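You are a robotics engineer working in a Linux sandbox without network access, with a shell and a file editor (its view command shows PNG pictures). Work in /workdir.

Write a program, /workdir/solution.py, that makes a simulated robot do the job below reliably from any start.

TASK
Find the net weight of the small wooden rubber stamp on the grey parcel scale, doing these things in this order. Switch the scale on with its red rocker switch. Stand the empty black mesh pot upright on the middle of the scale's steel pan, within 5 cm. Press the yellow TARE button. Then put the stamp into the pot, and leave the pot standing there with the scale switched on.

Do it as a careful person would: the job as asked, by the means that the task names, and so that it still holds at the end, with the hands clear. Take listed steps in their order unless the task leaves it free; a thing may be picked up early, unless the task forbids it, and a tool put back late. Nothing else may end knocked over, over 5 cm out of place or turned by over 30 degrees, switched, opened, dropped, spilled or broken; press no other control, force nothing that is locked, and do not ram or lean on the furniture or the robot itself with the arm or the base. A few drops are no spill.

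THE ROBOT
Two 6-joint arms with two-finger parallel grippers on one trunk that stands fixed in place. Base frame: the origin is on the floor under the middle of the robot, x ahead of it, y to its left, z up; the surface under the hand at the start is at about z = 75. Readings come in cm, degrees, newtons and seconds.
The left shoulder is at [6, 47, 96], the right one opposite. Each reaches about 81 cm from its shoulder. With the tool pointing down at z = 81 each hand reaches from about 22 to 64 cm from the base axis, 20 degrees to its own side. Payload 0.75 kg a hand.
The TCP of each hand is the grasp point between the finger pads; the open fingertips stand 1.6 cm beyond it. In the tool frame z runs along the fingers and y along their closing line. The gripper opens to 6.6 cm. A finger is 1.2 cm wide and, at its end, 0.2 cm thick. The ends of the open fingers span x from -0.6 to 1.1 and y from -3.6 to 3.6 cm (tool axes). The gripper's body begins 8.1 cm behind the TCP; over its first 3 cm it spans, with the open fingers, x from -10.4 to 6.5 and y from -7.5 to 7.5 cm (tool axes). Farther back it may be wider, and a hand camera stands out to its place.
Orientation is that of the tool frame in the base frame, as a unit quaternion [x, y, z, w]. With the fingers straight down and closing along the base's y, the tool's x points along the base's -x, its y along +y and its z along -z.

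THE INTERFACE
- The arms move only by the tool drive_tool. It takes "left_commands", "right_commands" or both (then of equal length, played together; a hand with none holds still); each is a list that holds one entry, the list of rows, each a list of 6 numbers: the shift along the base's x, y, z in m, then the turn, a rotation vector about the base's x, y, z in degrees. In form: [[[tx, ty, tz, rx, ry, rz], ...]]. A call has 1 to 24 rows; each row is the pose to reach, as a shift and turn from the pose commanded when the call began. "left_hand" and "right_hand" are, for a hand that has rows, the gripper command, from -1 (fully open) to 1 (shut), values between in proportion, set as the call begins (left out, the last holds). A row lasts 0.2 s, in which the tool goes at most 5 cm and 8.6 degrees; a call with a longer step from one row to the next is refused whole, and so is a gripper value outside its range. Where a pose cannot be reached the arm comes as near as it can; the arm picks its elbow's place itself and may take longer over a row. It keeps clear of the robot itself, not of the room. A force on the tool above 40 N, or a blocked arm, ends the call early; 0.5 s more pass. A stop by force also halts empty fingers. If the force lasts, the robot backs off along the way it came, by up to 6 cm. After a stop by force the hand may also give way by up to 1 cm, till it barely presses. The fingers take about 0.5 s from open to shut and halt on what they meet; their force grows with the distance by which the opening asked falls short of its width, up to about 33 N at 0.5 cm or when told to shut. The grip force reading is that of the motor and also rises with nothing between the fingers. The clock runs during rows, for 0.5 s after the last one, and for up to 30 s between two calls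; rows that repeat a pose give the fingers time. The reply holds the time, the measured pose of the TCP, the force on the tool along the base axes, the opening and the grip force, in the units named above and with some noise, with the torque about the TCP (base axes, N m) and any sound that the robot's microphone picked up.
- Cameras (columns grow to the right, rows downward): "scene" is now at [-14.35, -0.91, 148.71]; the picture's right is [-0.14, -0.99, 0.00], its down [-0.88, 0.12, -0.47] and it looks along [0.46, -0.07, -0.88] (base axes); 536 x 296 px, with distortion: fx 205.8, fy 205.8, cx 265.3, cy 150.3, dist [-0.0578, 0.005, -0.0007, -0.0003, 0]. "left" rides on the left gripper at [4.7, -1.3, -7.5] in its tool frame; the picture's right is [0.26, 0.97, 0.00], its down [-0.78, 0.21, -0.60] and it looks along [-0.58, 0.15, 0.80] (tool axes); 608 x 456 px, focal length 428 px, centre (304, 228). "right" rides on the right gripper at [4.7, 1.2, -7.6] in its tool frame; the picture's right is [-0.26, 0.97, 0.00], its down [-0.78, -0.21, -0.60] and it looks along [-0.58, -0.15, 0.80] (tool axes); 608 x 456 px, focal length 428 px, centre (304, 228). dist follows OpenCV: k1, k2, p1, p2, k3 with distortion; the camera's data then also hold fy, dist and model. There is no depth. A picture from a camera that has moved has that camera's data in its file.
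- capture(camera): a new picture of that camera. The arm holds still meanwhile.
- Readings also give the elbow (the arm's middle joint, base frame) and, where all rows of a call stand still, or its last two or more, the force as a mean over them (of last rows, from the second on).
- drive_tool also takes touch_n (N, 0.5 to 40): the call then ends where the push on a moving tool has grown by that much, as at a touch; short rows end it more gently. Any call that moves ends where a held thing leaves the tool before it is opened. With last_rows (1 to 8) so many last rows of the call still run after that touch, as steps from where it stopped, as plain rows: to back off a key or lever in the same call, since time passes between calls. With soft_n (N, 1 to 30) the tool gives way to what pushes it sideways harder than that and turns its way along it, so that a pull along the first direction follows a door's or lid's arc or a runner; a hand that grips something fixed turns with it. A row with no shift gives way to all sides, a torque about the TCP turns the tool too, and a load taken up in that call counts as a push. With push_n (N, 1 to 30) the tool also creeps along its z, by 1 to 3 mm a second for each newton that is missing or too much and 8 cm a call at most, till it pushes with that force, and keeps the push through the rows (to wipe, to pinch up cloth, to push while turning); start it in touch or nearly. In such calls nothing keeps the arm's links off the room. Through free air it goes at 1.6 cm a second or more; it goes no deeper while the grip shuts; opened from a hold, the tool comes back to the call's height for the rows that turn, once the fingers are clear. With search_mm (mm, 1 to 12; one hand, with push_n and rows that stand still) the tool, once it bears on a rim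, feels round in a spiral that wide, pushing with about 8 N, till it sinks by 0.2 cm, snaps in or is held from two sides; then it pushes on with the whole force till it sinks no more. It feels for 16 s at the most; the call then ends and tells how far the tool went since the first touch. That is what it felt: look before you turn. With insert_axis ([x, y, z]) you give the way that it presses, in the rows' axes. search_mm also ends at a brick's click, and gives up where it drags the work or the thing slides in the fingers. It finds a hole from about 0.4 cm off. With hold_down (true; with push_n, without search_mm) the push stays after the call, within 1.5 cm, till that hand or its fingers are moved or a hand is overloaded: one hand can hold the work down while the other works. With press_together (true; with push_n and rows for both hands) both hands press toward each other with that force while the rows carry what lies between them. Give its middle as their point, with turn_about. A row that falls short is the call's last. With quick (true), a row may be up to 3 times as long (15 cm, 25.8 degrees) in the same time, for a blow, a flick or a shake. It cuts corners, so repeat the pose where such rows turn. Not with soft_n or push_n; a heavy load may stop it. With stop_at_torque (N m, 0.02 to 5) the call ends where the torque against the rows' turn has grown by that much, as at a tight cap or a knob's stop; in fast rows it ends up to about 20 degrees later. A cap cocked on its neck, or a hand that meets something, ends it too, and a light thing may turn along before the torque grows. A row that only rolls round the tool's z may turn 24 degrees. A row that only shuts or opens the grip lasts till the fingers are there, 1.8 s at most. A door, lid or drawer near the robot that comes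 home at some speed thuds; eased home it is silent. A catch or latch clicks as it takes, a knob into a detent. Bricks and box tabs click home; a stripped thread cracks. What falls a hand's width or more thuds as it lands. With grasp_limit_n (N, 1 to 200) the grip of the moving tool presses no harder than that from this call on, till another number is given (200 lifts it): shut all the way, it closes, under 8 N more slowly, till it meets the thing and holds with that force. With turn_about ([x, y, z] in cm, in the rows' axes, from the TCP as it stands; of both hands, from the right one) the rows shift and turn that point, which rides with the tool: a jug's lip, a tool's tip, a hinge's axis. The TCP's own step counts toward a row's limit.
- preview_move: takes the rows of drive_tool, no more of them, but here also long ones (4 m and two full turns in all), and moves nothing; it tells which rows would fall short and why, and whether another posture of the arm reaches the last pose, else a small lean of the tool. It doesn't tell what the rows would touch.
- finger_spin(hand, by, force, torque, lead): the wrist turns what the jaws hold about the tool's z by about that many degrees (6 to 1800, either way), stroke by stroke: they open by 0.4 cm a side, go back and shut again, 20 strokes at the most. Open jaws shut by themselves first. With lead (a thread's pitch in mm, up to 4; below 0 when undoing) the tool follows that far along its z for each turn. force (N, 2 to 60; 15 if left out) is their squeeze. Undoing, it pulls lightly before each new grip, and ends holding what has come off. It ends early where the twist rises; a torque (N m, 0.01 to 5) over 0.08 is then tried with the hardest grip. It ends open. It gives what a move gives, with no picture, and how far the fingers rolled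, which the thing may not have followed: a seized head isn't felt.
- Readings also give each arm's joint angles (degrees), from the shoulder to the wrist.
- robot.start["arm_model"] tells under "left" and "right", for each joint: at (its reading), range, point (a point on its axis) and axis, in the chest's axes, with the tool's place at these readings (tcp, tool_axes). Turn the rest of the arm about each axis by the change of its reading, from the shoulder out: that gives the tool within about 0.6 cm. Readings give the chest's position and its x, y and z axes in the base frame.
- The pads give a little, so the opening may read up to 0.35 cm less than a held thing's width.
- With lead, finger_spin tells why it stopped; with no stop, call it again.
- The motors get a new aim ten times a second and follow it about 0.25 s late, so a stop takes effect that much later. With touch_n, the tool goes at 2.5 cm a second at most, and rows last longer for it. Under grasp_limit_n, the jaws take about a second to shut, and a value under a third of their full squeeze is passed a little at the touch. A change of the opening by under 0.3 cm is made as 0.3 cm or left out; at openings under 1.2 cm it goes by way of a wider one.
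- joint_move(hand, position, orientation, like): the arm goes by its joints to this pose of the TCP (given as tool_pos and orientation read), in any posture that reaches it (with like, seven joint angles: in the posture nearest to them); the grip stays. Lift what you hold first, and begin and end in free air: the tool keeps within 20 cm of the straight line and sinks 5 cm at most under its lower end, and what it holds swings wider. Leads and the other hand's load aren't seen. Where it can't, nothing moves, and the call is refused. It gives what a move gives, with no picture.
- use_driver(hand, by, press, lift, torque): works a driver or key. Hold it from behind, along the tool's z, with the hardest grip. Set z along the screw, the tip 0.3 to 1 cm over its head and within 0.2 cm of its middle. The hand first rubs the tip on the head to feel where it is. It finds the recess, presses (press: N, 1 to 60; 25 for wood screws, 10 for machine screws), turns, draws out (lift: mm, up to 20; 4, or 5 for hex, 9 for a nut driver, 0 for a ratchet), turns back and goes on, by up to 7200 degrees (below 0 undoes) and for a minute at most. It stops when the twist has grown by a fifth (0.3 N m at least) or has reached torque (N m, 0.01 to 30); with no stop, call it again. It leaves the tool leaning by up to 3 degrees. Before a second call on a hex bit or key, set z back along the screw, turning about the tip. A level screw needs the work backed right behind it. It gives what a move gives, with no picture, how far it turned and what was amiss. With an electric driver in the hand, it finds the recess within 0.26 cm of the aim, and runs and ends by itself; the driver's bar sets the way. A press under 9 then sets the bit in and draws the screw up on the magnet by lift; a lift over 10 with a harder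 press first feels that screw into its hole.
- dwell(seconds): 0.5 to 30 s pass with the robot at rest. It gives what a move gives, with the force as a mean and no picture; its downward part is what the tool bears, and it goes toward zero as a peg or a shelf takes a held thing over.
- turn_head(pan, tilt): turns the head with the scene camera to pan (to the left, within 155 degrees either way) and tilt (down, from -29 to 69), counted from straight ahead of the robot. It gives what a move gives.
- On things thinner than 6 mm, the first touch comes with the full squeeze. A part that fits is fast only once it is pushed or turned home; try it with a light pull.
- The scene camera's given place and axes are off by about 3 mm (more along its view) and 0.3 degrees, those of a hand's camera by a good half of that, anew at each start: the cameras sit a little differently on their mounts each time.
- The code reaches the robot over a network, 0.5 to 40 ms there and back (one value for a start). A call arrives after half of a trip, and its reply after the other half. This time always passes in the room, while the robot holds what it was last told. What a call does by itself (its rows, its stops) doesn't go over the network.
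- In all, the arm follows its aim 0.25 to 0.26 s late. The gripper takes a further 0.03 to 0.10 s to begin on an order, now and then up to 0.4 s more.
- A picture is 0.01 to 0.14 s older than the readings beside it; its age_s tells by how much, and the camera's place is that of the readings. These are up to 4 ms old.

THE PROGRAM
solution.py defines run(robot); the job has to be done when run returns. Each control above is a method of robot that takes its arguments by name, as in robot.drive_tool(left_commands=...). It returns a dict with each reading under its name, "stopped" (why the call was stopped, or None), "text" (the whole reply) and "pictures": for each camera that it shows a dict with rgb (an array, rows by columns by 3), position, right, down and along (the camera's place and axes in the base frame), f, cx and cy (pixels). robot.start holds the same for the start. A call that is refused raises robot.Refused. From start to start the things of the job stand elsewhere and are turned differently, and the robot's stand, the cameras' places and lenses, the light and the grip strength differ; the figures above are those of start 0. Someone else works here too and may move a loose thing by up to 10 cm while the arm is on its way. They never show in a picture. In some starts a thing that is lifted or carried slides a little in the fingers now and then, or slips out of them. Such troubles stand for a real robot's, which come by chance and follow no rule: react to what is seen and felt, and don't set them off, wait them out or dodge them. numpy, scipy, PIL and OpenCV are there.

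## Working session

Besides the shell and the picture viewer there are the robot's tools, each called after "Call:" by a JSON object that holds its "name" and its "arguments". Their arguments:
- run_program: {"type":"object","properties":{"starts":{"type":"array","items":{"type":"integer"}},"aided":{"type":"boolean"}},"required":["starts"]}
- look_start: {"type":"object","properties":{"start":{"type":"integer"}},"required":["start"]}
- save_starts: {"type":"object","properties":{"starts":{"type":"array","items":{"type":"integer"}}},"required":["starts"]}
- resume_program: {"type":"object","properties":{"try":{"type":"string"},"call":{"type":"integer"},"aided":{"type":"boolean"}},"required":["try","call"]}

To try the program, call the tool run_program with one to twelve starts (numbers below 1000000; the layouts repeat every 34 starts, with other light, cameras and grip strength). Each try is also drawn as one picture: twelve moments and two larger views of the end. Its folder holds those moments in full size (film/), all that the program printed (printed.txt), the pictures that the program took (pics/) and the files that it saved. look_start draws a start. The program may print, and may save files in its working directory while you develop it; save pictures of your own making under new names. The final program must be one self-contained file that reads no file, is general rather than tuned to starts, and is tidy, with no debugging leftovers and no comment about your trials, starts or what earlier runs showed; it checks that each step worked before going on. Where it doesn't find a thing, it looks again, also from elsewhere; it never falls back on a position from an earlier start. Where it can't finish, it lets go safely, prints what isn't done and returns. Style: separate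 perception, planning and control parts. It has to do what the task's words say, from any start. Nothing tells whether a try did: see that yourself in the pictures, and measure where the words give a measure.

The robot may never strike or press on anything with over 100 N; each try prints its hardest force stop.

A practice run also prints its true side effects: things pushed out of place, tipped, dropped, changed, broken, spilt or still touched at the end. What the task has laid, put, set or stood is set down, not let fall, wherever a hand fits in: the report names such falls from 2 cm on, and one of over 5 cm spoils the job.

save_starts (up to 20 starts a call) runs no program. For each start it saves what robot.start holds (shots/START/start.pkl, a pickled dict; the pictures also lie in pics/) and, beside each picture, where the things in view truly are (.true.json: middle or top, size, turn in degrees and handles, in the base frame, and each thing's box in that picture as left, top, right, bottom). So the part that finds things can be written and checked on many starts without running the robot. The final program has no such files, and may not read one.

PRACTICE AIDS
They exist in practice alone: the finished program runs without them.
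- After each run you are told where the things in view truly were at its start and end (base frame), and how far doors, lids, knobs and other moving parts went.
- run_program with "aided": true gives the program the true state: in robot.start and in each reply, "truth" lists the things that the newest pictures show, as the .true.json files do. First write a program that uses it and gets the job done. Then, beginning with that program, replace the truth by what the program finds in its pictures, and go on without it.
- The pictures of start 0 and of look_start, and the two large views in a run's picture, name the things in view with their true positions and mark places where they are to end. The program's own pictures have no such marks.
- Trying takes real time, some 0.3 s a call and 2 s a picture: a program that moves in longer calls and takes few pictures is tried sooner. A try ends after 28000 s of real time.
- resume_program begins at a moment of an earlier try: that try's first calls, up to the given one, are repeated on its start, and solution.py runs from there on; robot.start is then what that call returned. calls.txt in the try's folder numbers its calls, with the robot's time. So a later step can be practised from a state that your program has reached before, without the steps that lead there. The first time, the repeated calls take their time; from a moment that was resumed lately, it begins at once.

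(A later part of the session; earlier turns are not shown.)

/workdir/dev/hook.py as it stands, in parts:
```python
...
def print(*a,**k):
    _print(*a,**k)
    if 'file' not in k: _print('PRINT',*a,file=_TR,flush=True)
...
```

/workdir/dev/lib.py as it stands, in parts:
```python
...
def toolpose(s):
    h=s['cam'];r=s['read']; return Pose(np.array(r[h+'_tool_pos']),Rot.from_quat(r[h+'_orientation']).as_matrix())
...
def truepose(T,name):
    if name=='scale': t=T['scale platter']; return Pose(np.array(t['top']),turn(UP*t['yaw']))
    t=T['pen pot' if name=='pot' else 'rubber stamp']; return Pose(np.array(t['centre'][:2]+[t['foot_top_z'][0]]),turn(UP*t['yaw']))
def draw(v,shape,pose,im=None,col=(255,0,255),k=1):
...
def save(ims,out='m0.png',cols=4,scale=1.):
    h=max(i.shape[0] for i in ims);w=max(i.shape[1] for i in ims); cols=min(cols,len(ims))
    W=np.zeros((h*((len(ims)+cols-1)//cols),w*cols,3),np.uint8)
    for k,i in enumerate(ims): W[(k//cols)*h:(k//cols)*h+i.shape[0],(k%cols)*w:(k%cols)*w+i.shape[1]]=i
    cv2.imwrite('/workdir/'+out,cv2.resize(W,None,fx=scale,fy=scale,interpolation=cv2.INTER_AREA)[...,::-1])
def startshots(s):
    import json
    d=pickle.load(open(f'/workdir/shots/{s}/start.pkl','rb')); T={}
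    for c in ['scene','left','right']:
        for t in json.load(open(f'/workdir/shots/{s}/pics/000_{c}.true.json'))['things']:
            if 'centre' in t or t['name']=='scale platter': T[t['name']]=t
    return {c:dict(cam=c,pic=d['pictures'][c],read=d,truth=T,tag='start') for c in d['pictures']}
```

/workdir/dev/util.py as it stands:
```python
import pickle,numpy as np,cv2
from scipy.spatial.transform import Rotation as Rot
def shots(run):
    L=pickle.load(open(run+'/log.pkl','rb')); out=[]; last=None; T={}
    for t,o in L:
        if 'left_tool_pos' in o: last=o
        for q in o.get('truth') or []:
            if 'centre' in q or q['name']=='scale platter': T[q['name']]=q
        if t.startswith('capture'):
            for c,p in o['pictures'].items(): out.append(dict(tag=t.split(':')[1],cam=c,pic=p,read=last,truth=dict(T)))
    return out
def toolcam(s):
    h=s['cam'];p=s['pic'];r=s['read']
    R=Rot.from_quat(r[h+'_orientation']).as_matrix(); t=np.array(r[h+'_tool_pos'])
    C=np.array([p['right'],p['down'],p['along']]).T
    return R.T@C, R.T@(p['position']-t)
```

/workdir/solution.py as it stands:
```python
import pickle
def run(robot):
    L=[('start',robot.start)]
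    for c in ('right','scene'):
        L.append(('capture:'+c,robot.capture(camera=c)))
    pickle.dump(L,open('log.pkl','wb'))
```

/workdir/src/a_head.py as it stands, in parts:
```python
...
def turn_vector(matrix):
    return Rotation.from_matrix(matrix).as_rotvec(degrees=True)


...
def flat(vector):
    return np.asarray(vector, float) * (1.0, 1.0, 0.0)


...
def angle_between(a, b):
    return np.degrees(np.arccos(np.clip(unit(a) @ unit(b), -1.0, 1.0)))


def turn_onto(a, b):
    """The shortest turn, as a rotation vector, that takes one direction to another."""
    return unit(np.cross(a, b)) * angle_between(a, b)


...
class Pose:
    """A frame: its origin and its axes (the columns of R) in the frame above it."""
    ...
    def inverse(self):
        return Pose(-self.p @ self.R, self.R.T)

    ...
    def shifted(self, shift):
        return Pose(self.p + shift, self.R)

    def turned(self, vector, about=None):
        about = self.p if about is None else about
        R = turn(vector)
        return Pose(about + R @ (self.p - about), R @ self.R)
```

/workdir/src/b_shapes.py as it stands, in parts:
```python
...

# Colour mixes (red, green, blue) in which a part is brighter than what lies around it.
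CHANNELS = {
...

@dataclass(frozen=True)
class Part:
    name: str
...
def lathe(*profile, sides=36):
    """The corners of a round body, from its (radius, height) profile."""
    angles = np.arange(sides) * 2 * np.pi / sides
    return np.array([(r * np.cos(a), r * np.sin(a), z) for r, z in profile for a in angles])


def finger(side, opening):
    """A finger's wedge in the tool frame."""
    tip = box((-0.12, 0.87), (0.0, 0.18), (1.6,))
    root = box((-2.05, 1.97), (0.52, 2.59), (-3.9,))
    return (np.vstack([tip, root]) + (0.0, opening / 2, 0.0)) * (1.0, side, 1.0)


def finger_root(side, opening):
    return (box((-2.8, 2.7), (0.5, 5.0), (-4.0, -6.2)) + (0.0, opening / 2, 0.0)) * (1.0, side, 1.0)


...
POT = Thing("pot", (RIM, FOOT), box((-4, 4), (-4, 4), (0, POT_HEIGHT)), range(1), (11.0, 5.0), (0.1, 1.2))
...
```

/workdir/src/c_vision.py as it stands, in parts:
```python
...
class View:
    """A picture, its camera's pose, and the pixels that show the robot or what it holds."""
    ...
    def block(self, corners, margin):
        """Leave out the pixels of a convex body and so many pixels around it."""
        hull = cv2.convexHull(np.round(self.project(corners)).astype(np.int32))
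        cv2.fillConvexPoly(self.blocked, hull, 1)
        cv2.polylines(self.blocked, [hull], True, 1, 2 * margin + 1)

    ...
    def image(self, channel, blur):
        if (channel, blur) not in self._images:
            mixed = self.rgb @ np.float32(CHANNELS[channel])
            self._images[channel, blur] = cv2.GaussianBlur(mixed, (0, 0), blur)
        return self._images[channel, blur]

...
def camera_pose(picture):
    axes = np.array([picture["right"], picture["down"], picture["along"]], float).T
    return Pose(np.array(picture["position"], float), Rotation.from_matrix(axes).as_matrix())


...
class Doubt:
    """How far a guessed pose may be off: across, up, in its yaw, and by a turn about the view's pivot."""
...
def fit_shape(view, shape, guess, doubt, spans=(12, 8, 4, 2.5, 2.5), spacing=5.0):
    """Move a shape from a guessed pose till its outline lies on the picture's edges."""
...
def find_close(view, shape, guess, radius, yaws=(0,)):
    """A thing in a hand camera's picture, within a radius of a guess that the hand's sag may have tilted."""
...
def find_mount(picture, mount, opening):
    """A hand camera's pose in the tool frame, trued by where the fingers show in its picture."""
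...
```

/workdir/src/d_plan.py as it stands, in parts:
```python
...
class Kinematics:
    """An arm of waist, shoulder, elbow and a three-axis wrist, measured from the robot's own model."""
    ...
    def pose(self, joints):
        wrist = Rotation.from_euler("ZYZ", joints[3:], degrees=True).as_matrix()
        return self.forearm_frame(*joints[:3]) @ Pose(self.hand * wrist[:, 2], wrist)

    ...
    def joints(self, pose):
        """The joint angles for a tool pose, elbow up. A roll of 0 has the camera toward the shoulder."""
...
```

```bash
cd /workdir && cat > dev/c13.py <<'EOF'
from lib import *
run,st=sys.argv[1],sys.argv[2]
S=shots('/workdir/runs/'+run); s=S[0]
s0=startshots(st)[s['cam']]
T0=toolpose(s0); stated=T0.inverse@camera_pose(s0['pic']); mount=find_mount(s0['pic'],stated,6.6)
print('mount shift',mount.p-stated.p,turn_vector(mount.R@stated.R.T))
T=toolpose(s); op=s['read'][s['cam']+'_opening']
v=View(s['pic'],T@mount,T.p)
for sg in(-1,1): v.block(T(finger(sg,op)),6); v.block(T(finger_root(sg,op)),10)
g=truepose(s['truth'],'pot'); f=find_close(v,POT.shape,g,3.5); print(f.score,f.support,f.pose.p,f.pose.lean)
rel=T.inverse@f.pose
ring=rel(lathe((3.6,9.8),(4.0,9.8),sides=200))
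for sg in(-1,1):
    m=(ring[:,1]*sg>op/2)&(ring[:,1]*sg<op/2+2.5)&(ring[:,0]<0)
    print(sg,ring[m][::4])
fix=turn_onto(f.pose.R[:,2],UP); print('fix',fix,f.pose.turned(fix,T.p).p,T.p)
sc=S[1]['pic']['rgb']
save([draw(v,POT.shape,f.pose),cv2.resize(sc[90:204,300:452],None,fx=4,fy=4,interpolation=cv2.INTER_CUBIC)],cols=2)
EOF
cd dev && python3 c13.py 010_start12 12
```

```text
mount shift [ 0.34  0.04 -0.16] [-0.    0.   -0.12]
0.783957219251337 {'rim': np.float64(0.76), 'foot': np.float64(0.8181818181818182)} [ 57.46 -31.19  74.68] 0.6241687117239492
-1 [[-2.1  -4.   -2.56]
 [-2.11 -3.55 -2.59]
 [-1.66 -5.67 -2.09]
 [-1.83 -5.28 -2.26]
 [-1.96 -4.87 -2.4 ]
 [-2.05 -4.44 -2.5 ]
 [-2.4  -4.04 -2.83]
 [-2.41 -3.54 -2.86]
 [-2.06 -5.58 -2.45]
 [-2.21 -5.13 -2.61]
 [-2.33 -4.66 -2.73]
 [-2.39 -4.17 -2.81]]
1 []
fix [ 0.62 -0.02  0.  ] [ 57.47 -31.1   74.72] [ 56.89 -34.62  83.85]
```

View /workdir/m0.png

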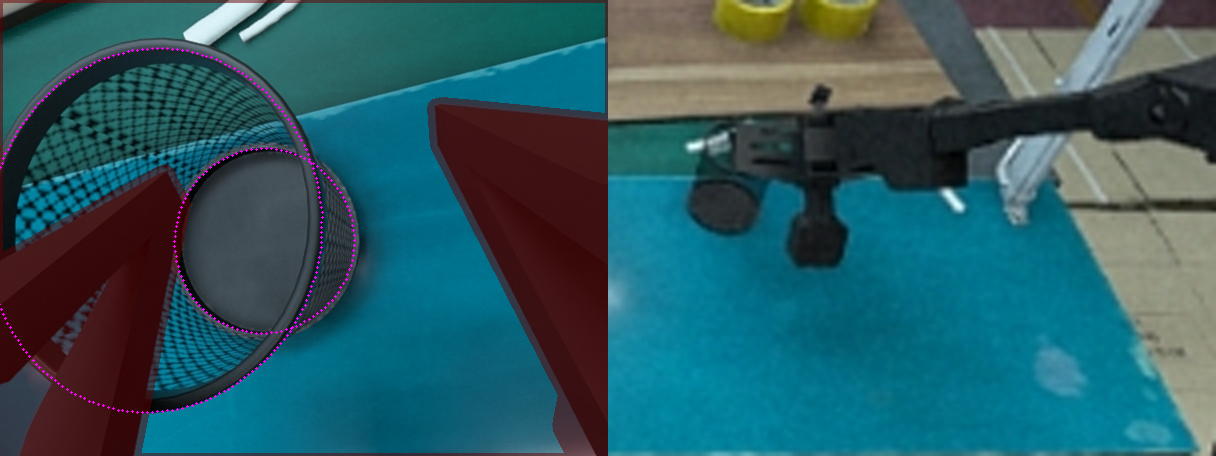

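```bash
cd /workdir && cat > dev/c14.py <<'EOF'
from lib import *
run,st,h,a,b=sys.argv[1],sys.argv[2],sys.argv[3],int(sys.argv[4]),int(sys.argv[5])
L=pickle.load(open('/workdir/runs/%s/calls.pkl'%run,'rb'))
s0=pickle.load(open('/workdir/shots/%s/start.pkl'%st,'rb'))
arm=Kinematics(s0['arm_model'][h],Pose(np.array(s0['chest position']),np.array(s0['chest axes']).T))
rd=lambda o:Pose(np.array(o[h+'_tool_pos']),Rot.from_quat(o[h+'_orientation']).as_matrix())
cmd=rd(s0)
for i,(n,k,o) in enumerate(L):
    if n!='drive_tool' or h+'_commands' not in k: continue
    rows=np.array(k[h+'_commands'][0]); ps=[cmd.turned(r[3:]).shifted(100*r[:3]) for r in rows]
    q=arm.joints(rd(o))
    if a<=i+1<=b:
        print('#',i+1,'q',q,'rep',np.array(o[h+'_joint angles'])[[0,1,3,5]],'cmd-q',arm.joints(ps[-1])-q,'F',o[h+'_wrist_force'],'dp',ps[-1].p-rd(o).p)
        if len(sys.argv)>6:
            for p in ps[:-2]: print('      ',(arm.joints(p)-q))
    cmd=rd(o) if o['stopped'] else ps[-1]
EOF
cd dev && python3 c14.py 009_start1 1 right 60 70 v | cut -c1-220 | tail -42
```

```text
       [-0.25 -1.05  0.34 -2.11 -2.66  2.21]
# 64 q [  52.94   63.18   16.08   -9.49   79.25 -163.96] rep [53.  52.  27.3 79.3] cmd-q [-0.17 -3.09  6.4   0.79 -5.27 -0.1 ] F [4.7, 5.6, 5.9] dp [-0.04  0.19 -0.04]
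       [ -6.81 -52.97 100.79 -22.53 -54.42  34.33]
       [ -6.53 -49.79  96.45 -19.79 -53.18  30.82]
       [ -6.2  -46.64  91.97 -17.2  -51.7   27.51]
       [ -5.81 -43.51  87.33 -14.82 -49.98  24.42]
       [ -5.38 -40.36  82.51 -12.64 -48.05  21.56]
       [ -4.92 -37.19  77.49 -10.67 -45.9   18.92]
       [ -4.42 -33.95  72.24  -8.89 -43.53  16.48]
       [ -3.9  -30.63  66.71  -7.3  -40.94  14.23]
       [ -3.35 -27.19  60.84  -5.86 -38.1   12.15]
       [ -2.79 -23.58  54.55  -4.58 -34.99  10.2 ]
       [ -2.2  -19.73  47.72  -3.42 -31.55   8.37]
       [ -1.6  -15.55  40.15  -2.37 -27.69   6.62]
       [ -0.99 -10.86  31.49  -1.42 -23.24   4.92]
       [ -0.99 -11.76  27.95  -0.98 -19.72   4.13]
       [ -0.99 -11.82  24.44  -0.63 -16.21   3.39]
       [ -0.99 -11.9   20.96  -0.33 -12.7    2.7 ]
       [ -0.69  -8.16  21.26  -0.13 -15.51   2.28]
       [ -0.36  -5.27  21.29  -0.75 -18.33   3.51]
       [ -0.37  -6.2   17.92  -0.25 -14.74   2.6 ]
       [ -0.37  -6.29  14.9   -0.01 -11.67   2.02]
       [-0.37 -6.41 11.91  0.19 -8.61  1.47]
       [-0.37 -6.55  8.98  0.35 -5.58  0.94]
# 65 q [  53.29   67.86   17.9    -9.66   72.9  -162.88] rep [53.3 56.3 29.8 72.5] cmd-q [-0.07 -2.26  4.67  0.26 -4.38  0.51] F [-1.5, -2.0, 3.2] dp [0.07 0.24 0.09]
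       [-0.29 -5.03  4.64  0.51 -1.66 -0.19]
       [-0.07 -2.26  4.67  0.26 -4.38  0.51]
# 66 q [  53.38   67.9    18.97  -10.1    73.07 -162.74] rep [53.4 56.3 30.9 72.6] cmd-q [-0.09 -3.    5.04  0.27 -4.62  0.54] F [8.9, 11.6, 5.2] dp [0.09 0.24 0.71]
       [-0.17 -4.15  3.55  0.9  -2.56 -0.2 ]
       [-0.09 -3.    5.04  0.27 -4.62  0.54]
# 67 q [  53.42   67.77   19.24  -10.12   72.79 -162.55] rep [53.4 56.3 30.9 72.5] cmd-q [-0.2  -3.63  5.32  0.32 -4.68  0.36] F [7.5, 10.5, 3.0] dp [0.15 0.15 1.24]
       [-0.14 -4.62  4.56  0.51 -2.23 -0.25]
       [-0.2  -3.63  5.32  0.32 -4.68  0.36]
# 68 q [  53.37   67.71   19.59  -10.07   72.76 -162.54] rep [53.4 56.4 31.1 72.6] cmd-q [-0.34 -4.21  5.26  0.35 -4.71  0.26] F [12.7, 17.2, 0.1] dp [0.3  0.1  1.94]
       [-0.15 -5.12  4.63  0.47 -2.61 -0.07]
       [-0.34 -4.21  5.26  0.35 -4.71  0.26]
# 69 q [  53.39   67.58   19.51  -10.09   73.28 -162.69] rep [53.4 56.3 30.8 73.2] cmd-q [-0.4  -4.65  5.19  0.34 -5.28  0.37] F [-6.1, -7.5, -6.2] dp [0.48 0.25 2.56]
       [-0.37 -5.49  4.85  0.57 -3.17  0.07]
       [-0.4  -4.65  5.19  0.34 -5.28  0.37]
# 70 q [  53.31   67.57   19.65   -9.92   72.32 -162.85] rep [53.3 56.2 31.2 72. ] cmd-q [-0.39 -5.06  5.04  0.19 -4.88  0.63] F [-8.8, -11.0, -3.6] dp [0.47 0.16 3.1 ]
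       [-0.31 -5.88  4.45  0.36 -2.33  0.08]
       [-0.39 -5.06  5.04  0.19 -4.88  0.63]
```

```bash
cd /workdir && cat > dev/c15.py <<'EOF'
from lib import *
import glob,re
from scipy.optimize import least_squares
for f in sorted(glob.glob('/workdir/runs/%s*/calls.pkl'%sys.argv[1])):
  st=re.search(r'start(\d+)',f).group(1); L=pickle.load(open(f,'rb'))
  s0=pickle.load(open('/workdir/shots/%s/start.pkl'%st,'rb'))
  for h in('left','right'):
    arm=Kinematics(s0['arm_model'][h],Pose(np.array(s0['chest position']),np.array(s0['chest axes']).T))
    rd=lambda o:Pose(np.array(o[h+'_tool_pos']),Rot.from_quat(o[h+'_orientation']).as_matrix())
    cmd=rd(s0); D=[]; prev=arm.joints(cmd); seg=0
    for i,(n,k,o) in enumerate(L):
        if n!='drive_tool' or h+'_commands' not in k: continue
        if o['stopped'] or 'out of reach' in o['text']: break
        r=np.array(k[h+'_commands'][0]); c0=cmd; cmd=cmd.turned(r[-1,3:]).shifted(100*r[-1,:3]); q=arm.joints(rd(o))
        if len(r)>=3 and np.allclose(r[-1],r[-3]) and q[2]>40 and q[4]>20:
            cp=c0.turned(r[-4,3:]).shifted(100*r[-4,:3]) if len(r)>3 else c0
            D.append((cmd,q,q-prev,arm.joints(cmd)-arm.joints(cp),rd(o)))
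        prev=q
    if len(D)<12: continue
    def rows(x,j):
        return np.array([[(arm.joints(c.shifted(x[:3]).turned(x[3:6]))-q)[j],np.sign(dq[j]),np.linalg.norm(flat(T((0,0,-10))-arm.shoulder))-45] for c,q,dq,dl,T in D if abs(dq[j])>.3 and dq[j]*dl[j]>0 and abs(dl[j])>.2])
    def res(x):
        o=[]
        for n,j in enumerate((0,1,2,4)):
            R=rows(x,j); a,b,c=x[6+3*n:9+3*n]; o.append(R[:,0]-R[:,1]*(a+b*R[:,2]/10)-c*(j in(1,2)))
        return np.concatenate(o+[.02*x])
    x=least_squares(res,np.zeros(18),loss='soft_l1',f_scale=.15,max_nfev=8).x
    print(f.split('/')[-2],h,len(D),'off',x[:3],' | '.join('%s %.2f+%.2f sag %.2f'%(nm,*x[6+3*n:9+3*n]) for n,nm in enumerate(('w','s','e','p'))),'rms %.2f'%np.sqrt(np.mean(res(x)**2)))
EOF
cd dev && python3 c15.py 00[79]
```

```text
007_start0 left 68 off [-0.19 -0.15  0.77] w 0.07+0.11 sag -0.00 | s 1.14+0.01 sag -1.42 | e 0.30+-0.07 sag -0.43 | p 0.14+-0.02 sag 0.00 rms 0.53
007_start0 right 15 off [-0.02  0.23  0.71] w 0.14+0.10 sag -0.00 | s 0.58+-0.19 sag -0.52 | e 0.49+-0.04 sag -0.62 | p 0.33+0.08 sag 0.00 rms 0.31
007_start1 right 24 off [-0.16  0.14  0.5 ] w -0.06+0.05 sag -0.00 | s 0.83+-0.22 sag -0.54 | e 0.45+0.05 sag -0.28 | p 0.26+-0.04 sag 0.00 rms 0.30
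007_start6 left 24 off [-0.32 -0.09  0.97] w 0.10+-0.06 sag 0.00 | s 0.77+0.56 sag -1.52 | e 0.30+0.09 sag -0.29 | p 0.23+-0.28 sag 0.00 rms 0.20
009_start1 left 38 off [-0.22 -0.23  0.61] w 0.15+0.20 sag 0.00 | s 1.07+0.12 sag -1.23 | e 0.30+-0.16 sag -0.14 | p 0.12+-0.04 sag 0.00 rms 0.34
009_start12 left 40 off [ 0.45 -1.13  1.09] w -0.10+0.23 sag 0.00 | s 0.83+0.28 sag -0.06 | e 0.63+-0.20 sag -2.68 | p 0.20+0.23 sag 0.00 rms 0.24
009_start6 left 58 off [-0.36 -0.08  0.95] w 0.16+-0.34 sag -0.00 | s 0.93+0.26 sag -1.61 | e 0.37+0.02 sag -0.10 | p 0.16+-0.03 sag 0.00 rms 0.38
```

```bash
cd /workdir && python3 - <<'EOF'
s=open('src/b_shapes.py').read()
a=s.index('# Colour mixes'); b=s.index('@dataclass(frozen=True)\nclass Part')
s=s[:a]+'''# Mixes of red, green, blue and colourfulness in which a part is brighter than what lies around it.
CHANNELS = {
    "light": (0.33, 0.34, 0.33, 0.0),
    "black": (-0.2, -0.2, -0.2, -0.7),
    "dark": (0.0, -0.5, -0.5, 0.0),
    "steel": (0.8, 0.0, 0.2, 0.0),
    "red": (1.0, -0.5, -0.5, 0.0),
    "yellow": (0.5, 0.5, -1.0, 0.0),
    "wood": (0.7, 0.0, -0.7, 0.0),
}


'''+s[b:]
open('src/b_shapes.py','w').write(s)
s=open('src/c_vision.py').read()
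s=s.replace("mixed = self.rgb @ np.float32(CHANNELS[channel])","mixed = np.dstack([self.rgb, np.ptp(self.rgb, axis=2)]) @ np.float32(CHANNELS[channel])")
open('src/c_vision.py','w').write(s)
EOF
cat >> dev/lib.py <<'EOF'
def loadfit(f):
    d=pickle.load(open(f,'rb'))
    un=lambda x: Pose(x[1],x[2]) if isinstance(x,tuple) and x and isinstance(x[0],str) and x[0]=='Pose' else Doubt(*x[1:]) if isinstance(x,tuple) and x and isinstance(x[0],str) and x[0]=='Doubt' else [un(y) for y in x] if isinstance(x,list) else x
    v=View(dict(rgb=d['rgb'],f=d['focal'][0],fy=d['focal'][1],cx=d['centre'][0]+.5,cy=d['centre'][1]+.5,dist=d['dist']),un(d['cam']),d['pivot'])
    v.blocked=np.unpackbits(d['blocked'])[:v.blocked.size].reshape(v.blocked.shape).copy()
    d['args']=[un(a) for a in d['args']]; d['result']=un(d['result']); d['view']=v
    return d
EOF
cat > dev/c16.py <<'EOF'
from lib import *
import glob,dataclasses
fs=sorted(glob.glob('/workdir/runs/00[79]*/fit*_foot.pkl'))
fs=[f for f in fs if 'start12' not in f or int(f.split('fit')[1][:3])<10]
variants={'dark':(0,-.5,-.5,0),'b1':(-.2,-.2,-.2,-.7),'b2':(.2,-.4,-.4,-.4),'b3':(-.13,-.13,-.13,-.9)}
ims=[]
for f in fs:
    d=loadfit(f)
    if d['score']<.5: continue
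    out=[]
    for n,c in variants.items():
        CHANNELS[n]=c; sh=tuple(dataclasses.replace(p,channel=n) for p in POT.shape)
        far=d['dist'] is not None
        fit=fit_shape(d['view'],sh,d['result'],Doubt(.7,.1,15),(2,2),1.5) if far else fit_shape(d['view'],sh,d['result'],Doubt(1.5,1.5,8,3.5) if d['fn']=='find_close' else Doubt(.3,.3,3,4))
        out.append('%s %.2f/%.2f z%+.2f l%.1f'%(n,fit.support['rim'],fit.support['foot'],fit.pose.p[2]-d['result'].p[2],angle_between(fit.pose.R[:,2],d['result'].R[:,2])))
    print(f[14:].replace('_foot.pkl',''),d['fn'][5:],' | '.join(out))
EOF
cd dev && python3 c16.py
```

```text
007_start0/fit001 far dark 0.65/1.00 z+0.00 l0.0 | b1 0.65/1.00 z+0.00 l0.0 | b2 0.65/1.00 z+0.00 l0.0 | b3 0.65/1.00 z+0.00 l0.0
007_start0/fit006 close dark 1.00/0.85 z+0.00 l0.0 | b1 1.00/0.84 z-0.01 l0.1 | b2 1.00/0.82 z-0.01 l0.1 | b3 1.00/0.72 z-0.02 l0.1
007_start0/fit008 close dark 0.72/0.79 z-0.00 l0.0 | b1 0.82/0.76 z+0.01 l0.0 | b2 0.68/0.73 z+0.00 l0.0 | b3 0.78/0.64 z+0.01 l0.1
007_start0/fit009 close dark 1.00/0.77 z+0.00 l0.0 | b1 1.00/0.76 z-0.00 l0.1 | b2 1.00/0.75 z-0.00 l0.1 | b3 1.00/0.64 z-0.00 l0.3
007_start0/fit010 close dark 1.00/0.80 z+0.00 l0.0 | b1 1.00/0.75 z+0.00 l0.2 | b2 1.00/0.72 z+0.00 l0.2 | b3 1.00/0.66 z+0.01 l1.6
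007_start0/fit011 close dark 1.00/0.67 z+0.00 l0.0 | b1 1.00/0.67 z+0.01 l0.1 | b2 1.00/0.67 z+0.01 l0.1 | b3 1.00/0.67 z+0.01 l0.1
007_start0/fit012 hape dark 1.00/1.00 z+0.00 l0.0 | b1 1.00/1.00 z+0.00 l0.0 | b2 0.96/0.98 z+0.45 l1.4 | b3 1.00/0.59 z+0.25 l2.1
007_start0/fit013 hape dark 1.00/1.00 z+0.00 l0.0 | b1 1.00/0.78 z+0.30 l1.5 | b2 1.00/0.76 z+0.29 l1.5 | b3 1.00/0.58 z+0.24 l1.9
007_start0/fit014 hape dark 1.00/1.00 z+0.03 l0.1 | b1 1.00/1.00 z+0.02 l0.1 | b2 1.00/1.00 z+0.03 l0.1 | b3 1.00/1.00 z+0.02 l0.2
007_start0/fit015 far dark 0.84/1.00 z+0.01 l0.0 | b1 0.84/1.00 z+0.01 l0.0 | b2 0.84/1.00 z+0.01 l0.0 | b3 0.58/1.00 z+0.00 l0.0
007_start0/fit025 close dark 1.00/0.65 z-0.00 l0.0 | b1 1.00/0.65 z-0.00 l0.0 | b2 1.00/0.65 z-0.00 l0.0 | b3 1.00/0.65 z-0.00 l0.0
007_start0/fit027 close dark 1.00/0.79 z+0.00 l0.0 | b1 1.00/0.79 z+0.00 l0.0 | b2 1.00/0.79 z+0.00 l0.0 | b3 1.00/0.79 z-0.00 l0.0
007_start0/fit029 close dark 1.00/0.89 z+0.00 l0.0 | b1 1.00/0.89 z+0.00 l0.0 | b2 1.00/0.89 z-0.00 l0.0 | b3 1.00/0.89 z-0.00 l0.0
007_start0/fit031 close dark 1.00/0.83 z+0.00 l0.0 | b1 1.00/0.83 z+0.00 l0.0 | b2 1.00/0.83 z+0.00 l0.0 | b3 1.00/0.83 z+0.00 l0.0
007_start0/fit032 close dark 0.91/0.77 z-0.00 l0.0 | b1 0.92/0.76 z-0.00 l0.0 | b2 0.92/0.76 z-0.00 l0.0 | b3 0.91/0.73 z-0.00 l0.0
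007_start1/fit001 far dark 0.66/0.98 z+0.01 l0.0 | b1 0.64/0.98 z+0.01 l0.0 | b2 0.64/1.00 z+0.01 l0.0 | b3 0.64/1.00 z+0.01 l0.0
007_start1/fit006 close dark 1.00/0.64 z+0.00 l0.3 | b1 1.00/0.78 z-0.01 l0.7 | b2 1.00/0.70 z-0.00 l0.8 | b3 1.00/0.59 z+0.00 l1.6
007_start1/fit007 close dark 1.00/0.66 z-0.00 l0.0 | b1 1.00/0.52 z+0.02 l0.7 | b2 1.00/0.57 z+0.02 l0.7 | b3 1.00/0.64 z+0.03 l1.7
007_start1/fit008 close dark 1.00/0.75 z+0.00 l0.0 | b1 1.00/0.48 z+0.06 l1.4 | b2 1.00/0.55 z+0.06 l1.6 | b3 1.00/0.61 z+0.06 l1.5
007_start1/fit009 hape dark 1.00/1.00 z+0.00 l0.0 | b1 1.00/1.00 z+0.01 l0.0 | b2 1.00/1.00 z+0.00 l0.0 | b3 1.00/0.64 z+0.07 l1.6
007_start1/fit010 hape dark 1.00/1.00 z+0.01 l0.0 | b1 1.00/0.65 z-0.02 l1.5 | b2 1.00/0.67 z+0.01 l1.5 | b3 1.00/0.61 z+0.08 l1.6
007_start6/fit001 far dark 0.66/0.97 z+0.00 l0.0 | b1 0.66/1.00 z+0.00 l0.0 | b2 0.66/1.00 z+0.00 l0.0 | b3 0.66/1.00 z+0.00 l0.0
007_start6/fit006 close dark 1.00/0.43 z+0.05 l2.1 | b1 1.00/0.54 z+0.04 l2.1 | b2 1.00/0.54 z+0.04 l2.0 | b3 1.00/0.54 z+0.03 l2.0
009_start1/fit004 close dark 0.96/0.80 z+0.00 l0.0 | b1 0.91/0.76 z-0.01 l0.0 | b2 0.90/0.78 z-0.01 l0.0 | b3 0.86/0.46 z-0.02 l1.5
009_start1/fit005 close dark 0.88/0.88 z+0.00 l0.0 | b1 0.86/0.69 z+0.43 l1.0 | b2 0.86/0.69 z+0.43 l1.0 | b3 0.86/0.72 z+0.44 l1.3
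009_start1/fit006 close dark 0.61/0.76 z+0.00 l0.0 | b1 0.59/0.47 z-0.00 l1.5 | b2 0.60/0.47 z-0.01 l1.5 | b3 0.53/0.46 z-0.01 l1.4
009_start1/fit007 held dark 1.00/0.80 z-0.00 l2.4 | b1 1.00/0.77 z-0.00 l2.5 | b2 1.00/0.77 z-0.00 l2.5 | b3 1.00/0.40 z-0.10 l1.9
009_start1/fit008 held dark 1.00/0.82 z-0.06 l0.1 | b1 1.00/0.77 z-0.04 l0.1 | b2 1.00/0.55 z-0.16 l1.6 | b3 1.00/0.58 z-0.11 l1.7
009_start1/fit009 held dark 1.00/0.80 z-0.00 l0.0 | b1 1.00/0.80 z+0.00 l0.1 | b2 1.00/0.55 z-0.12 l1.7 | b3 0.98/0.56 z-0.07 l1.7
009_start1/fit010 close dark 0.75/0.88 z-0.00 l0.1 | b1 0.85/0.77 z+0.58 l1.0 | b2 0.85/0.75 z+0.58 l1.0 | b3 0.81/0.48 z+0.55 l1.5
009_start1/fit012 close dark 0.85/0.92 z+0.00 l0.0 | b1 1.00/0.67 z+0.55 l1.2 | b2 1.00/0.70 z+0.55 l1.3 | b3 1.00/0.60 z+0.54 l1.4
009_start1/fit013 close dark 0.77/0.78 z+0.00 l0.0 | b1 1.00/0.55 z+0.42 l1.4 | b2 1.00/0.59 z+0.42 l1.5 | b3 1.00/0.53 z+0.39 l1.0
009_start1/fit014 close dark 1.00/0.84 z-0.00 l0.0 | b1 1.00/0.54 z+0.05 l1.5 | b2 1.00/0.50 z+0.05 l1.5 | b3 1.00/0.49 z+0.05 l1.5
009_start1/fit015 held dark 0.47/1.00 z+0.04 l0.1 | b1 0.91/0.66 z+0.15 l3.7 | b2 0.91/0.70 z+0.10 l3.7 | b3 0.91/0.73 z+0.27 l4.5
009_start1/fit016 held dark 0.91/0.95 z+0.25 l1.3 | b1 0.88/0.69 z+0.16 l1.1 | b2 0.88/0.69 z+0.16 l1.1 | b3 0.88/0.67 z+0.16 l1.2
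009_start1/fit017 held dark 0.91/0.67 z+0.08 l0.2 | b1 0.91/0.67 z+0.08 l0.3 | b2 0.91/0.67 z+0.08 l0.3 | b3 0.91/0.73 z+0.08 l0.4
009_start1/fit026 close dark 1.00/0.96 z-0.00 l0.1 | b1 1.00/0.96 z-0.00 l0.1 | b2 1.00/0.96 z-0.00 l0.1 | b3 1.00/0.96 z-0.00 l0.1
009_start1/fit028 close dark 1.00/0.72 z+0.00 l0.2 | b1 1.00/0.62 z+0.00 l0.1 | b2 1.00/0.62 z+0.00 l0.1 | b3 1.00/0.62 z+0.00 l0.2
009_start1/fit030 close dark 1.00/0.64 z+0.00 l0.1 | b1 1.00/0.74 z+0.01 l0.1 | b2 1.00/0.74 z+0.01 l0.1 | b3 1.00/0.74 z+0.00 l0.1
009_start1/fit031 close dark 1.00/0.71 z+0.00 l0.1 | b1 1.00/0.69 z+0.00 l0.1 | b2 1.00/0.71 z+0.00 l0.1 | b3 1.00/0.67 z+0.00 l0.1
009_start1/fit033 close dark 1.00/0.60 z-0.00 l0.0 | b1 1.00/0.55 z-0.01 l0.1 | b2 1.00/0.55 z-0.01 l0.1 | b3 1.00/0.51 z-0.01 l0.1
009_start12/fit004 close dark 0.80/0.81 z-0.00 l0.0 | b1 0.95/0.73 z+0.56 l1.2 | b2 0.95/0.73 z+0.56 l1.2 | b3 0.93/0.55 z+0.54 l1.0
009_start12/fit005 close dark 0.80/0.87 z+0.00 l0.0 | b1 0.83/0.84 z+0.01 l0.0 | b2 0.83/0.84 z+0.01 l0.0 | b3 1.00/0.59 z+0.47 l1.6
009_start12/fit006 close dark 0.87/0.76 z-0.00 l0.1 | b1 1.00/0.42 z+0.55 l1.5 | b2 1.00/0.47 z+0.56 l1.1 | b3 1.00/0.55 z+0.55 l0.8
009_start12/fit007 close dark 0.80/0.54 z+0.07 l1.4 | b1 0.79/0.57 z+0.09 l1.6 | b2 0.81/0.54 z+0.10 l1.7 | b3 0.97/0.47 z+0.42 l1.4
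009_start12/fit008 close dark 0.77/0.78 z-0.57 l1.2 | b1 1.00/0.72 z+0.00 l0.0 | b2 1.00/0.72 z+0.00 l0.1 | b3 1.00/0.62 z-0.01 l0.2
009_start12/fit009 close dark 0.83/0.88 z-0.00 l0.0 | b1 0.83/0.80 z-0.00 l0.0 | b2 0.83/0.81 z-0.00 l0.1 | b3 0.99/0.61 z+0.44 l1.0
009_start6/fit005 close dark 1.00/0.44 z-0.02 l1.2 | b1 1.00/0.49 z-0.04 l1.1 | b2 1.00/0.47 z-0.04 l1.0 | b3 1.00/0.51 z-0.04 l1.0
009_start6/fit006 close dark 1.00/0.96 z-0.00 l0.0 | b1 1.00/0.96 z-0.00 l0.0 | b2 1.00/0.79 z+0.00 l1.6 | b3 1.00/0.82 z-0.00 l1.6
009_start6/fit007 close dark 1.00/0.93 z+0.00 l0.0 | b1 1.00/0.77 z+0.03 l1.5 | b2 1.00/0.78 z+0.03 l1.5 | b3 1.00/0.75 z+0.04 l1.5
009_start6/fit008 close dark 0.99/0.97 z+0.00 l0.0 | b1 1.00/0.60 z+0.02 l1.4 | b2 1.00/0.59 z+0.01 l1.4 | b3 1.00/0.52 z+0.00 l1.4
009_start6/fit009 held dark 1.00/1.00 z+0.00 l0.1 | b1 1.00/1.00 z+0.01 l0.1 | b2 1.00/1.00 z+0.01 l0.1 | b3 1.00/0.62 z+0.06 l1.4
009_start6/fit010 held dark 1.00/0.68 z+0.11 l0.5 | b1 1.00/0.67 z+0.08 l0.4 | b2 1.00/0.67 z+0.08 l0.4 | b3 1.00/0.68 z+0.10 l0.6
009_start6/fit011 held dark 1.00/0.75 z+0.09 l0.2 | b1 1.00/0.74 z+0.10 l0.2 | b2 1.00/0.72 z+0.10 l0.2 | b3 1.00/0.79 z+0.11 l0.2
009_start6/fit020 close dark 0.98/0.76 z+0.00 l0.1 | b1 0.98/0.76 z+0.00 l0.1 | b2 0.98/0.76 z+0.00 l0.1 | b3 0.98/0.76 z-0.00 l0.1
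009_start6/fit022 close dark 1.00/1.00 z-0.00 l0.0 | b1 1.00/1.00 z-0.00 l0.0 | b2 1.00/1.00 z-0.00 l0.0 | b3 1.00/1.00 z-0.00 l0.0
009_start6/fit024 close dark 1.00/1.00 z-0.00 l0.0 | b1 1.00/1.00 z-0.00 l0.0 | b2 1.00/1.00 z-0.00 l0.0 | b3 1.00/1.00 z-0.00 l0.0
009_start6/fit025 close dark 1.00/1.00 z+0.00 l0.0 | b1 1.00/1.00 z-0.00 l0.0 | b2 1.00/1.00 z+0.00 l0.0 | b3 1.00/1.00 z+0.00 l0.0
009_start6/fit027 close dark 0.86/0.57 z-0.00 l0.2 | b1 0.82/0.57 z-0.00 l0.2 | b2 0.82/0.57 z-0.00 l0.2 | b3 0.78/0.52 z-0.00 l0.3
```

```bash
cd /workdir && cat mk.sh && wc -l src/*.py && cat src/a_head.py src/b_shapes.py
```

```text
#!/bin/sh
cd /workdir
if [ "$1" = final ]; then cat src/*.py > solution.py; else cat src/*.py dev/hook.py > solution.py; fi
python3 -c "import ast;ast.parse(open('solution.py').read())"
   79 src/a_head.py
   99 src/b_shapes.py
  313 src/c_vision.py
  276 src/d_plan.py
  214 src/e_hand.py
  317 src/f_job.py
 1298 total
"""Weigh a rubber stamp in a tared pot on a parcel scale.

Lengths are in cm and angles in degrees unless a name says otherwise. The file has four parts:
the shapes of the things, perception, planning and control.
"""
from dataclasses import dataclass
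from functools import partial
from itertools import product

import cv2
import numpy as np
from scipy.spatial.transform import Rotation

UP = np.array([0.0, 0.0, 1.0])


def turn(vector):
    """The rotation matrix of a rotation vector in degrees."""
    return Rotation.from_rotvec(np.asarray(vector, float), degrees=True).as_matrix()


def turn_vector(matrix):
    return Rotation.from_matrix(matrix).as_rotvec(degrees=True)


def unit(vector):
    return vector / (np.linalg.norm(vector, axis=-1, keepdims=True) + 1e-12)


def flat(vector):
    return np.asarray(vector, float) * (1.0, 1.0, 0.0)


def heading(vector):
    return np.degrees(np.arctan2(vector[1], vector[0]))


def angle_between(a, b):
    return np.degrees(np.arccos(np.clip(unit(a) @ unit(b), -1.0, 1.0)))


def turn_onto(a, b):
    """The shortest turn, as a rotation vector, that takes one direction to another."""
    return unit(np.cross(a, b)) * angle_between(a, b)


def wrapped(angle):
    return (angle + 180.0) % 360.0 - 180.0


@dataclass(frozen=True)
class Pose:
    """A frame: its origin and its axes (the columns of R) in the frame above it."""
    p: np.ndarray
    R: np.ndarray

    def __call__(self, points):
        return np.asarray(points, float) @ self.R.T + self.p

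    def __matmul__(self, other):
        return Pose(self(other.p), self.R @ other.R)

    @property
    def inverse(self):
        return Pose(-self.p @ self.R, self.R.T)

    @property
    def lean(self):
        return angle_between(self.R[:, 2], UP)

    def shifted(self, shift):
        return Pose(self.p + shift, self.R)

    def turned(self, vector, about=None):
        about = self.p if about is None else about
        R = turn(vector)
        return Pose(about + R @ (self.p - about), R @ self.R)


# ---------------------------------------------------------------------------------------------
# Shapes: each thing is a few convex parts in its own frame
# ---------------------------------------------------------------------------------------------

# Mixes of red, green, blue and colourfulness in which a part is brighter than what lies around it.
CHANNELS = {
    "light": (0.33, 0.34, 0.33, 0.0),
    "black": (-0.2, -0.2, -0.2, -0.7),
    "dark": (0.0, -0.5, -0.5, 0.0),
    "steel": (0.8, 0.0, 0.2, 0.0),
    "red": (1.0, -0.5, -0.5, 0.0),
    "yellow": (0.5, 0.5, -1.0, 0.0),
    "wood": (0.7, 0.0, -0.7, 0.0),
}


@dataclass(frozen=True)
class Part:
    name: str
    corners: np.ndarray
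    channel: str = None  # None: the part only hides others
    weight: float = 1.0
    solid: bool = True


@dataclass(frozen=True, eq=False)
class Thing:
    name: str
    shape: tuple
    bounds: np.ndarray
    yaws: range  # the turns about the vertical in which it looks different
    looks: tuple  # the heights over its contact from which a hand looks at it
    widths: tuple = None  # the least and the greatest opening of fingers that hold it


def box(xs, ys, zs):
    return np.array(list(product(xs, ys, zs)), float)


def lathe(*profile, sides=36):
    """The corners of a round body, from its (radius, height) profile."""
    angles = np.arange(sides) * 2 * np.pi / sides
    return np.array([(r * np.cos(a), r * np.sin(a), z) for r, z in profile for a in angles])


def finger(side, opening):
    """A finger's wedge in the tool frame."""
    tip = box((-0.12, 0.87), (0.0, 0.18), (1.6,))
    root = box((-2.05, 1.97), (0.52, 2.59), (-3.9,))
    return (np.vstack([tip, root]) + (0.0, opening / 2, 0.0)) * (1.0, side, 1.0)


def finger_root(side, opening):
    return (box((-2.8, 2.7), (0.5, 5.0), (-4.0, -6.2)) + (0.0, opening / 2, 0.0)) * (1.0, side, 1.0)


FINGERTIP = np.array([0.3, 0.0, 1.6])

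# The scale: the origin is the middle of the pan's top, the control panel lies toward -y.
PAN_HEIGHT = 5.8
ROCKER = np.array([12.7, -16.35, -0.85])
ROCKER_ON = ROCKER + (0.8, 0.0, 0.1)
TARE = np.array([6.25, -16.35, -1.0])
DISPLAY = box((-7.47, 2.55), (-17.97, -14.74), (-1.46,))
PAN = Part("pan", box((-18.8, 18.8), (-13.3, 13.3), (0.0,)), "steel", 0.3)
PANEL = (Part("rocker", ROCKER + box((-1.38, 1.38), (-0.78, 0.78), (0.0, -0.35)), "red"),
         Part("tare", TARE + box((-1.4, 1.4), (-1.0, 1.0), (0.0, -0.15)), "yellow"),
         Part("display", DISPLAY, "light"))
SCALE = Thing("scale", (PAN, *PANEL), box((-19, 19), (-19.6, 13.4), (-PAN_HEIGHT, 0)), range(0, 360, 10), (10.0, 4.5))

# The display's bold type: each glyph is one stroke, in half millimetres from the top left of its cell.
DIGIT_WIDTH = 31.6
GLYPHS = {
    "0": "16,7 10,10 7,16 6,24 7,33 10,39 16,41 22,39 25,33 25,24 25,16 22,10 16,7",
    "1": "7,14 17,8 17,41 7,41 27,41",
    "2": "6,15 9,9 16,7 22,9 25,15 21,22 10,32 6,41 26,41",
    "3": "6,14 9,9 16,7 22,9 24,15 21,21 14,24 22,26 26,33 23,39 16,41 9,39 6,34",
    "4": "22,41 22,8 20,8 4,33 28,33",
    "5": "25,8 9,8 7,24 12,22 18,21 24,24 26,31 23,39 16,41 9,39 6,35",
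    "6": "24,12 21,8 16,7 10,10 6,18 6,27 8,37 16,41 23,39 25,31 23,24 17,21 10,24 7,29",
    "7": "6,8 25,8 18,21 14,31 13,41",
    "8": "16,23 9,21 7,15 9,9 16,7 22,9 24,15 22,21 16,23 8,26 6,33 9,39 16,41 23,39 26,33 23,26 16,23",
    "9": "7,36 10,40 15,41 22,38 25,30 26,21 23,11 16,7 8,10 6,18 8,25 14,28 21,25 25,20",
    "g": "26,33 22,39 15,40 9,37 6,29 9,20 15,17 22,19 27,25 27,17 27,46 24,51 17,53 11,52 9,49",
}

# The pot and the stamp: the origin is the middle of the foot.
POT_HEIGHT, POT_RADIUS, POT_INSIDE, POT_FLOOR = 9.8, 4.0, 3.75, 0.4
RIM = Part("rim", lathe((POT_RADIUS, POT_HEIGHT), (POT_RADIUS, 9.3)), "dark", solid=False)
FOOT = Part("foot", lathe((3.88, 0.0), (3.88, 1.05)), "dark", 0.7)
POT = Thing("pot", (RIM, FOOT), box((-4, 4), (-4, 4), (0, POT_HEIGHT)), range(1), (11.0, 5.0), (0.1, 1.2))

KNOB_HEIGHT = 6.2
BLOCK = Part("block", box((-2.9, 2.9), (-1.25, 1.25), (0.4, 1.9)), "wood")
NECK = Part("neck", lathe((0.8, 1.9), (0.6, 4.25), sides=12))
KNOB = Part("knob", lathe((0.63, 4.25), (1.3, KNOB_HEIGHT), (1.16, 7.1), (0.55, 7.45), sides=24), "dark")
STAMP = Thing("stamp", (BLOCK, NECK, KNOB), box((-3, 3), (-1.4, 1.4), (0, 7.5)), range(0, 180, 18), (11.0, 4.0),
              (0.9, 3.2))
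```

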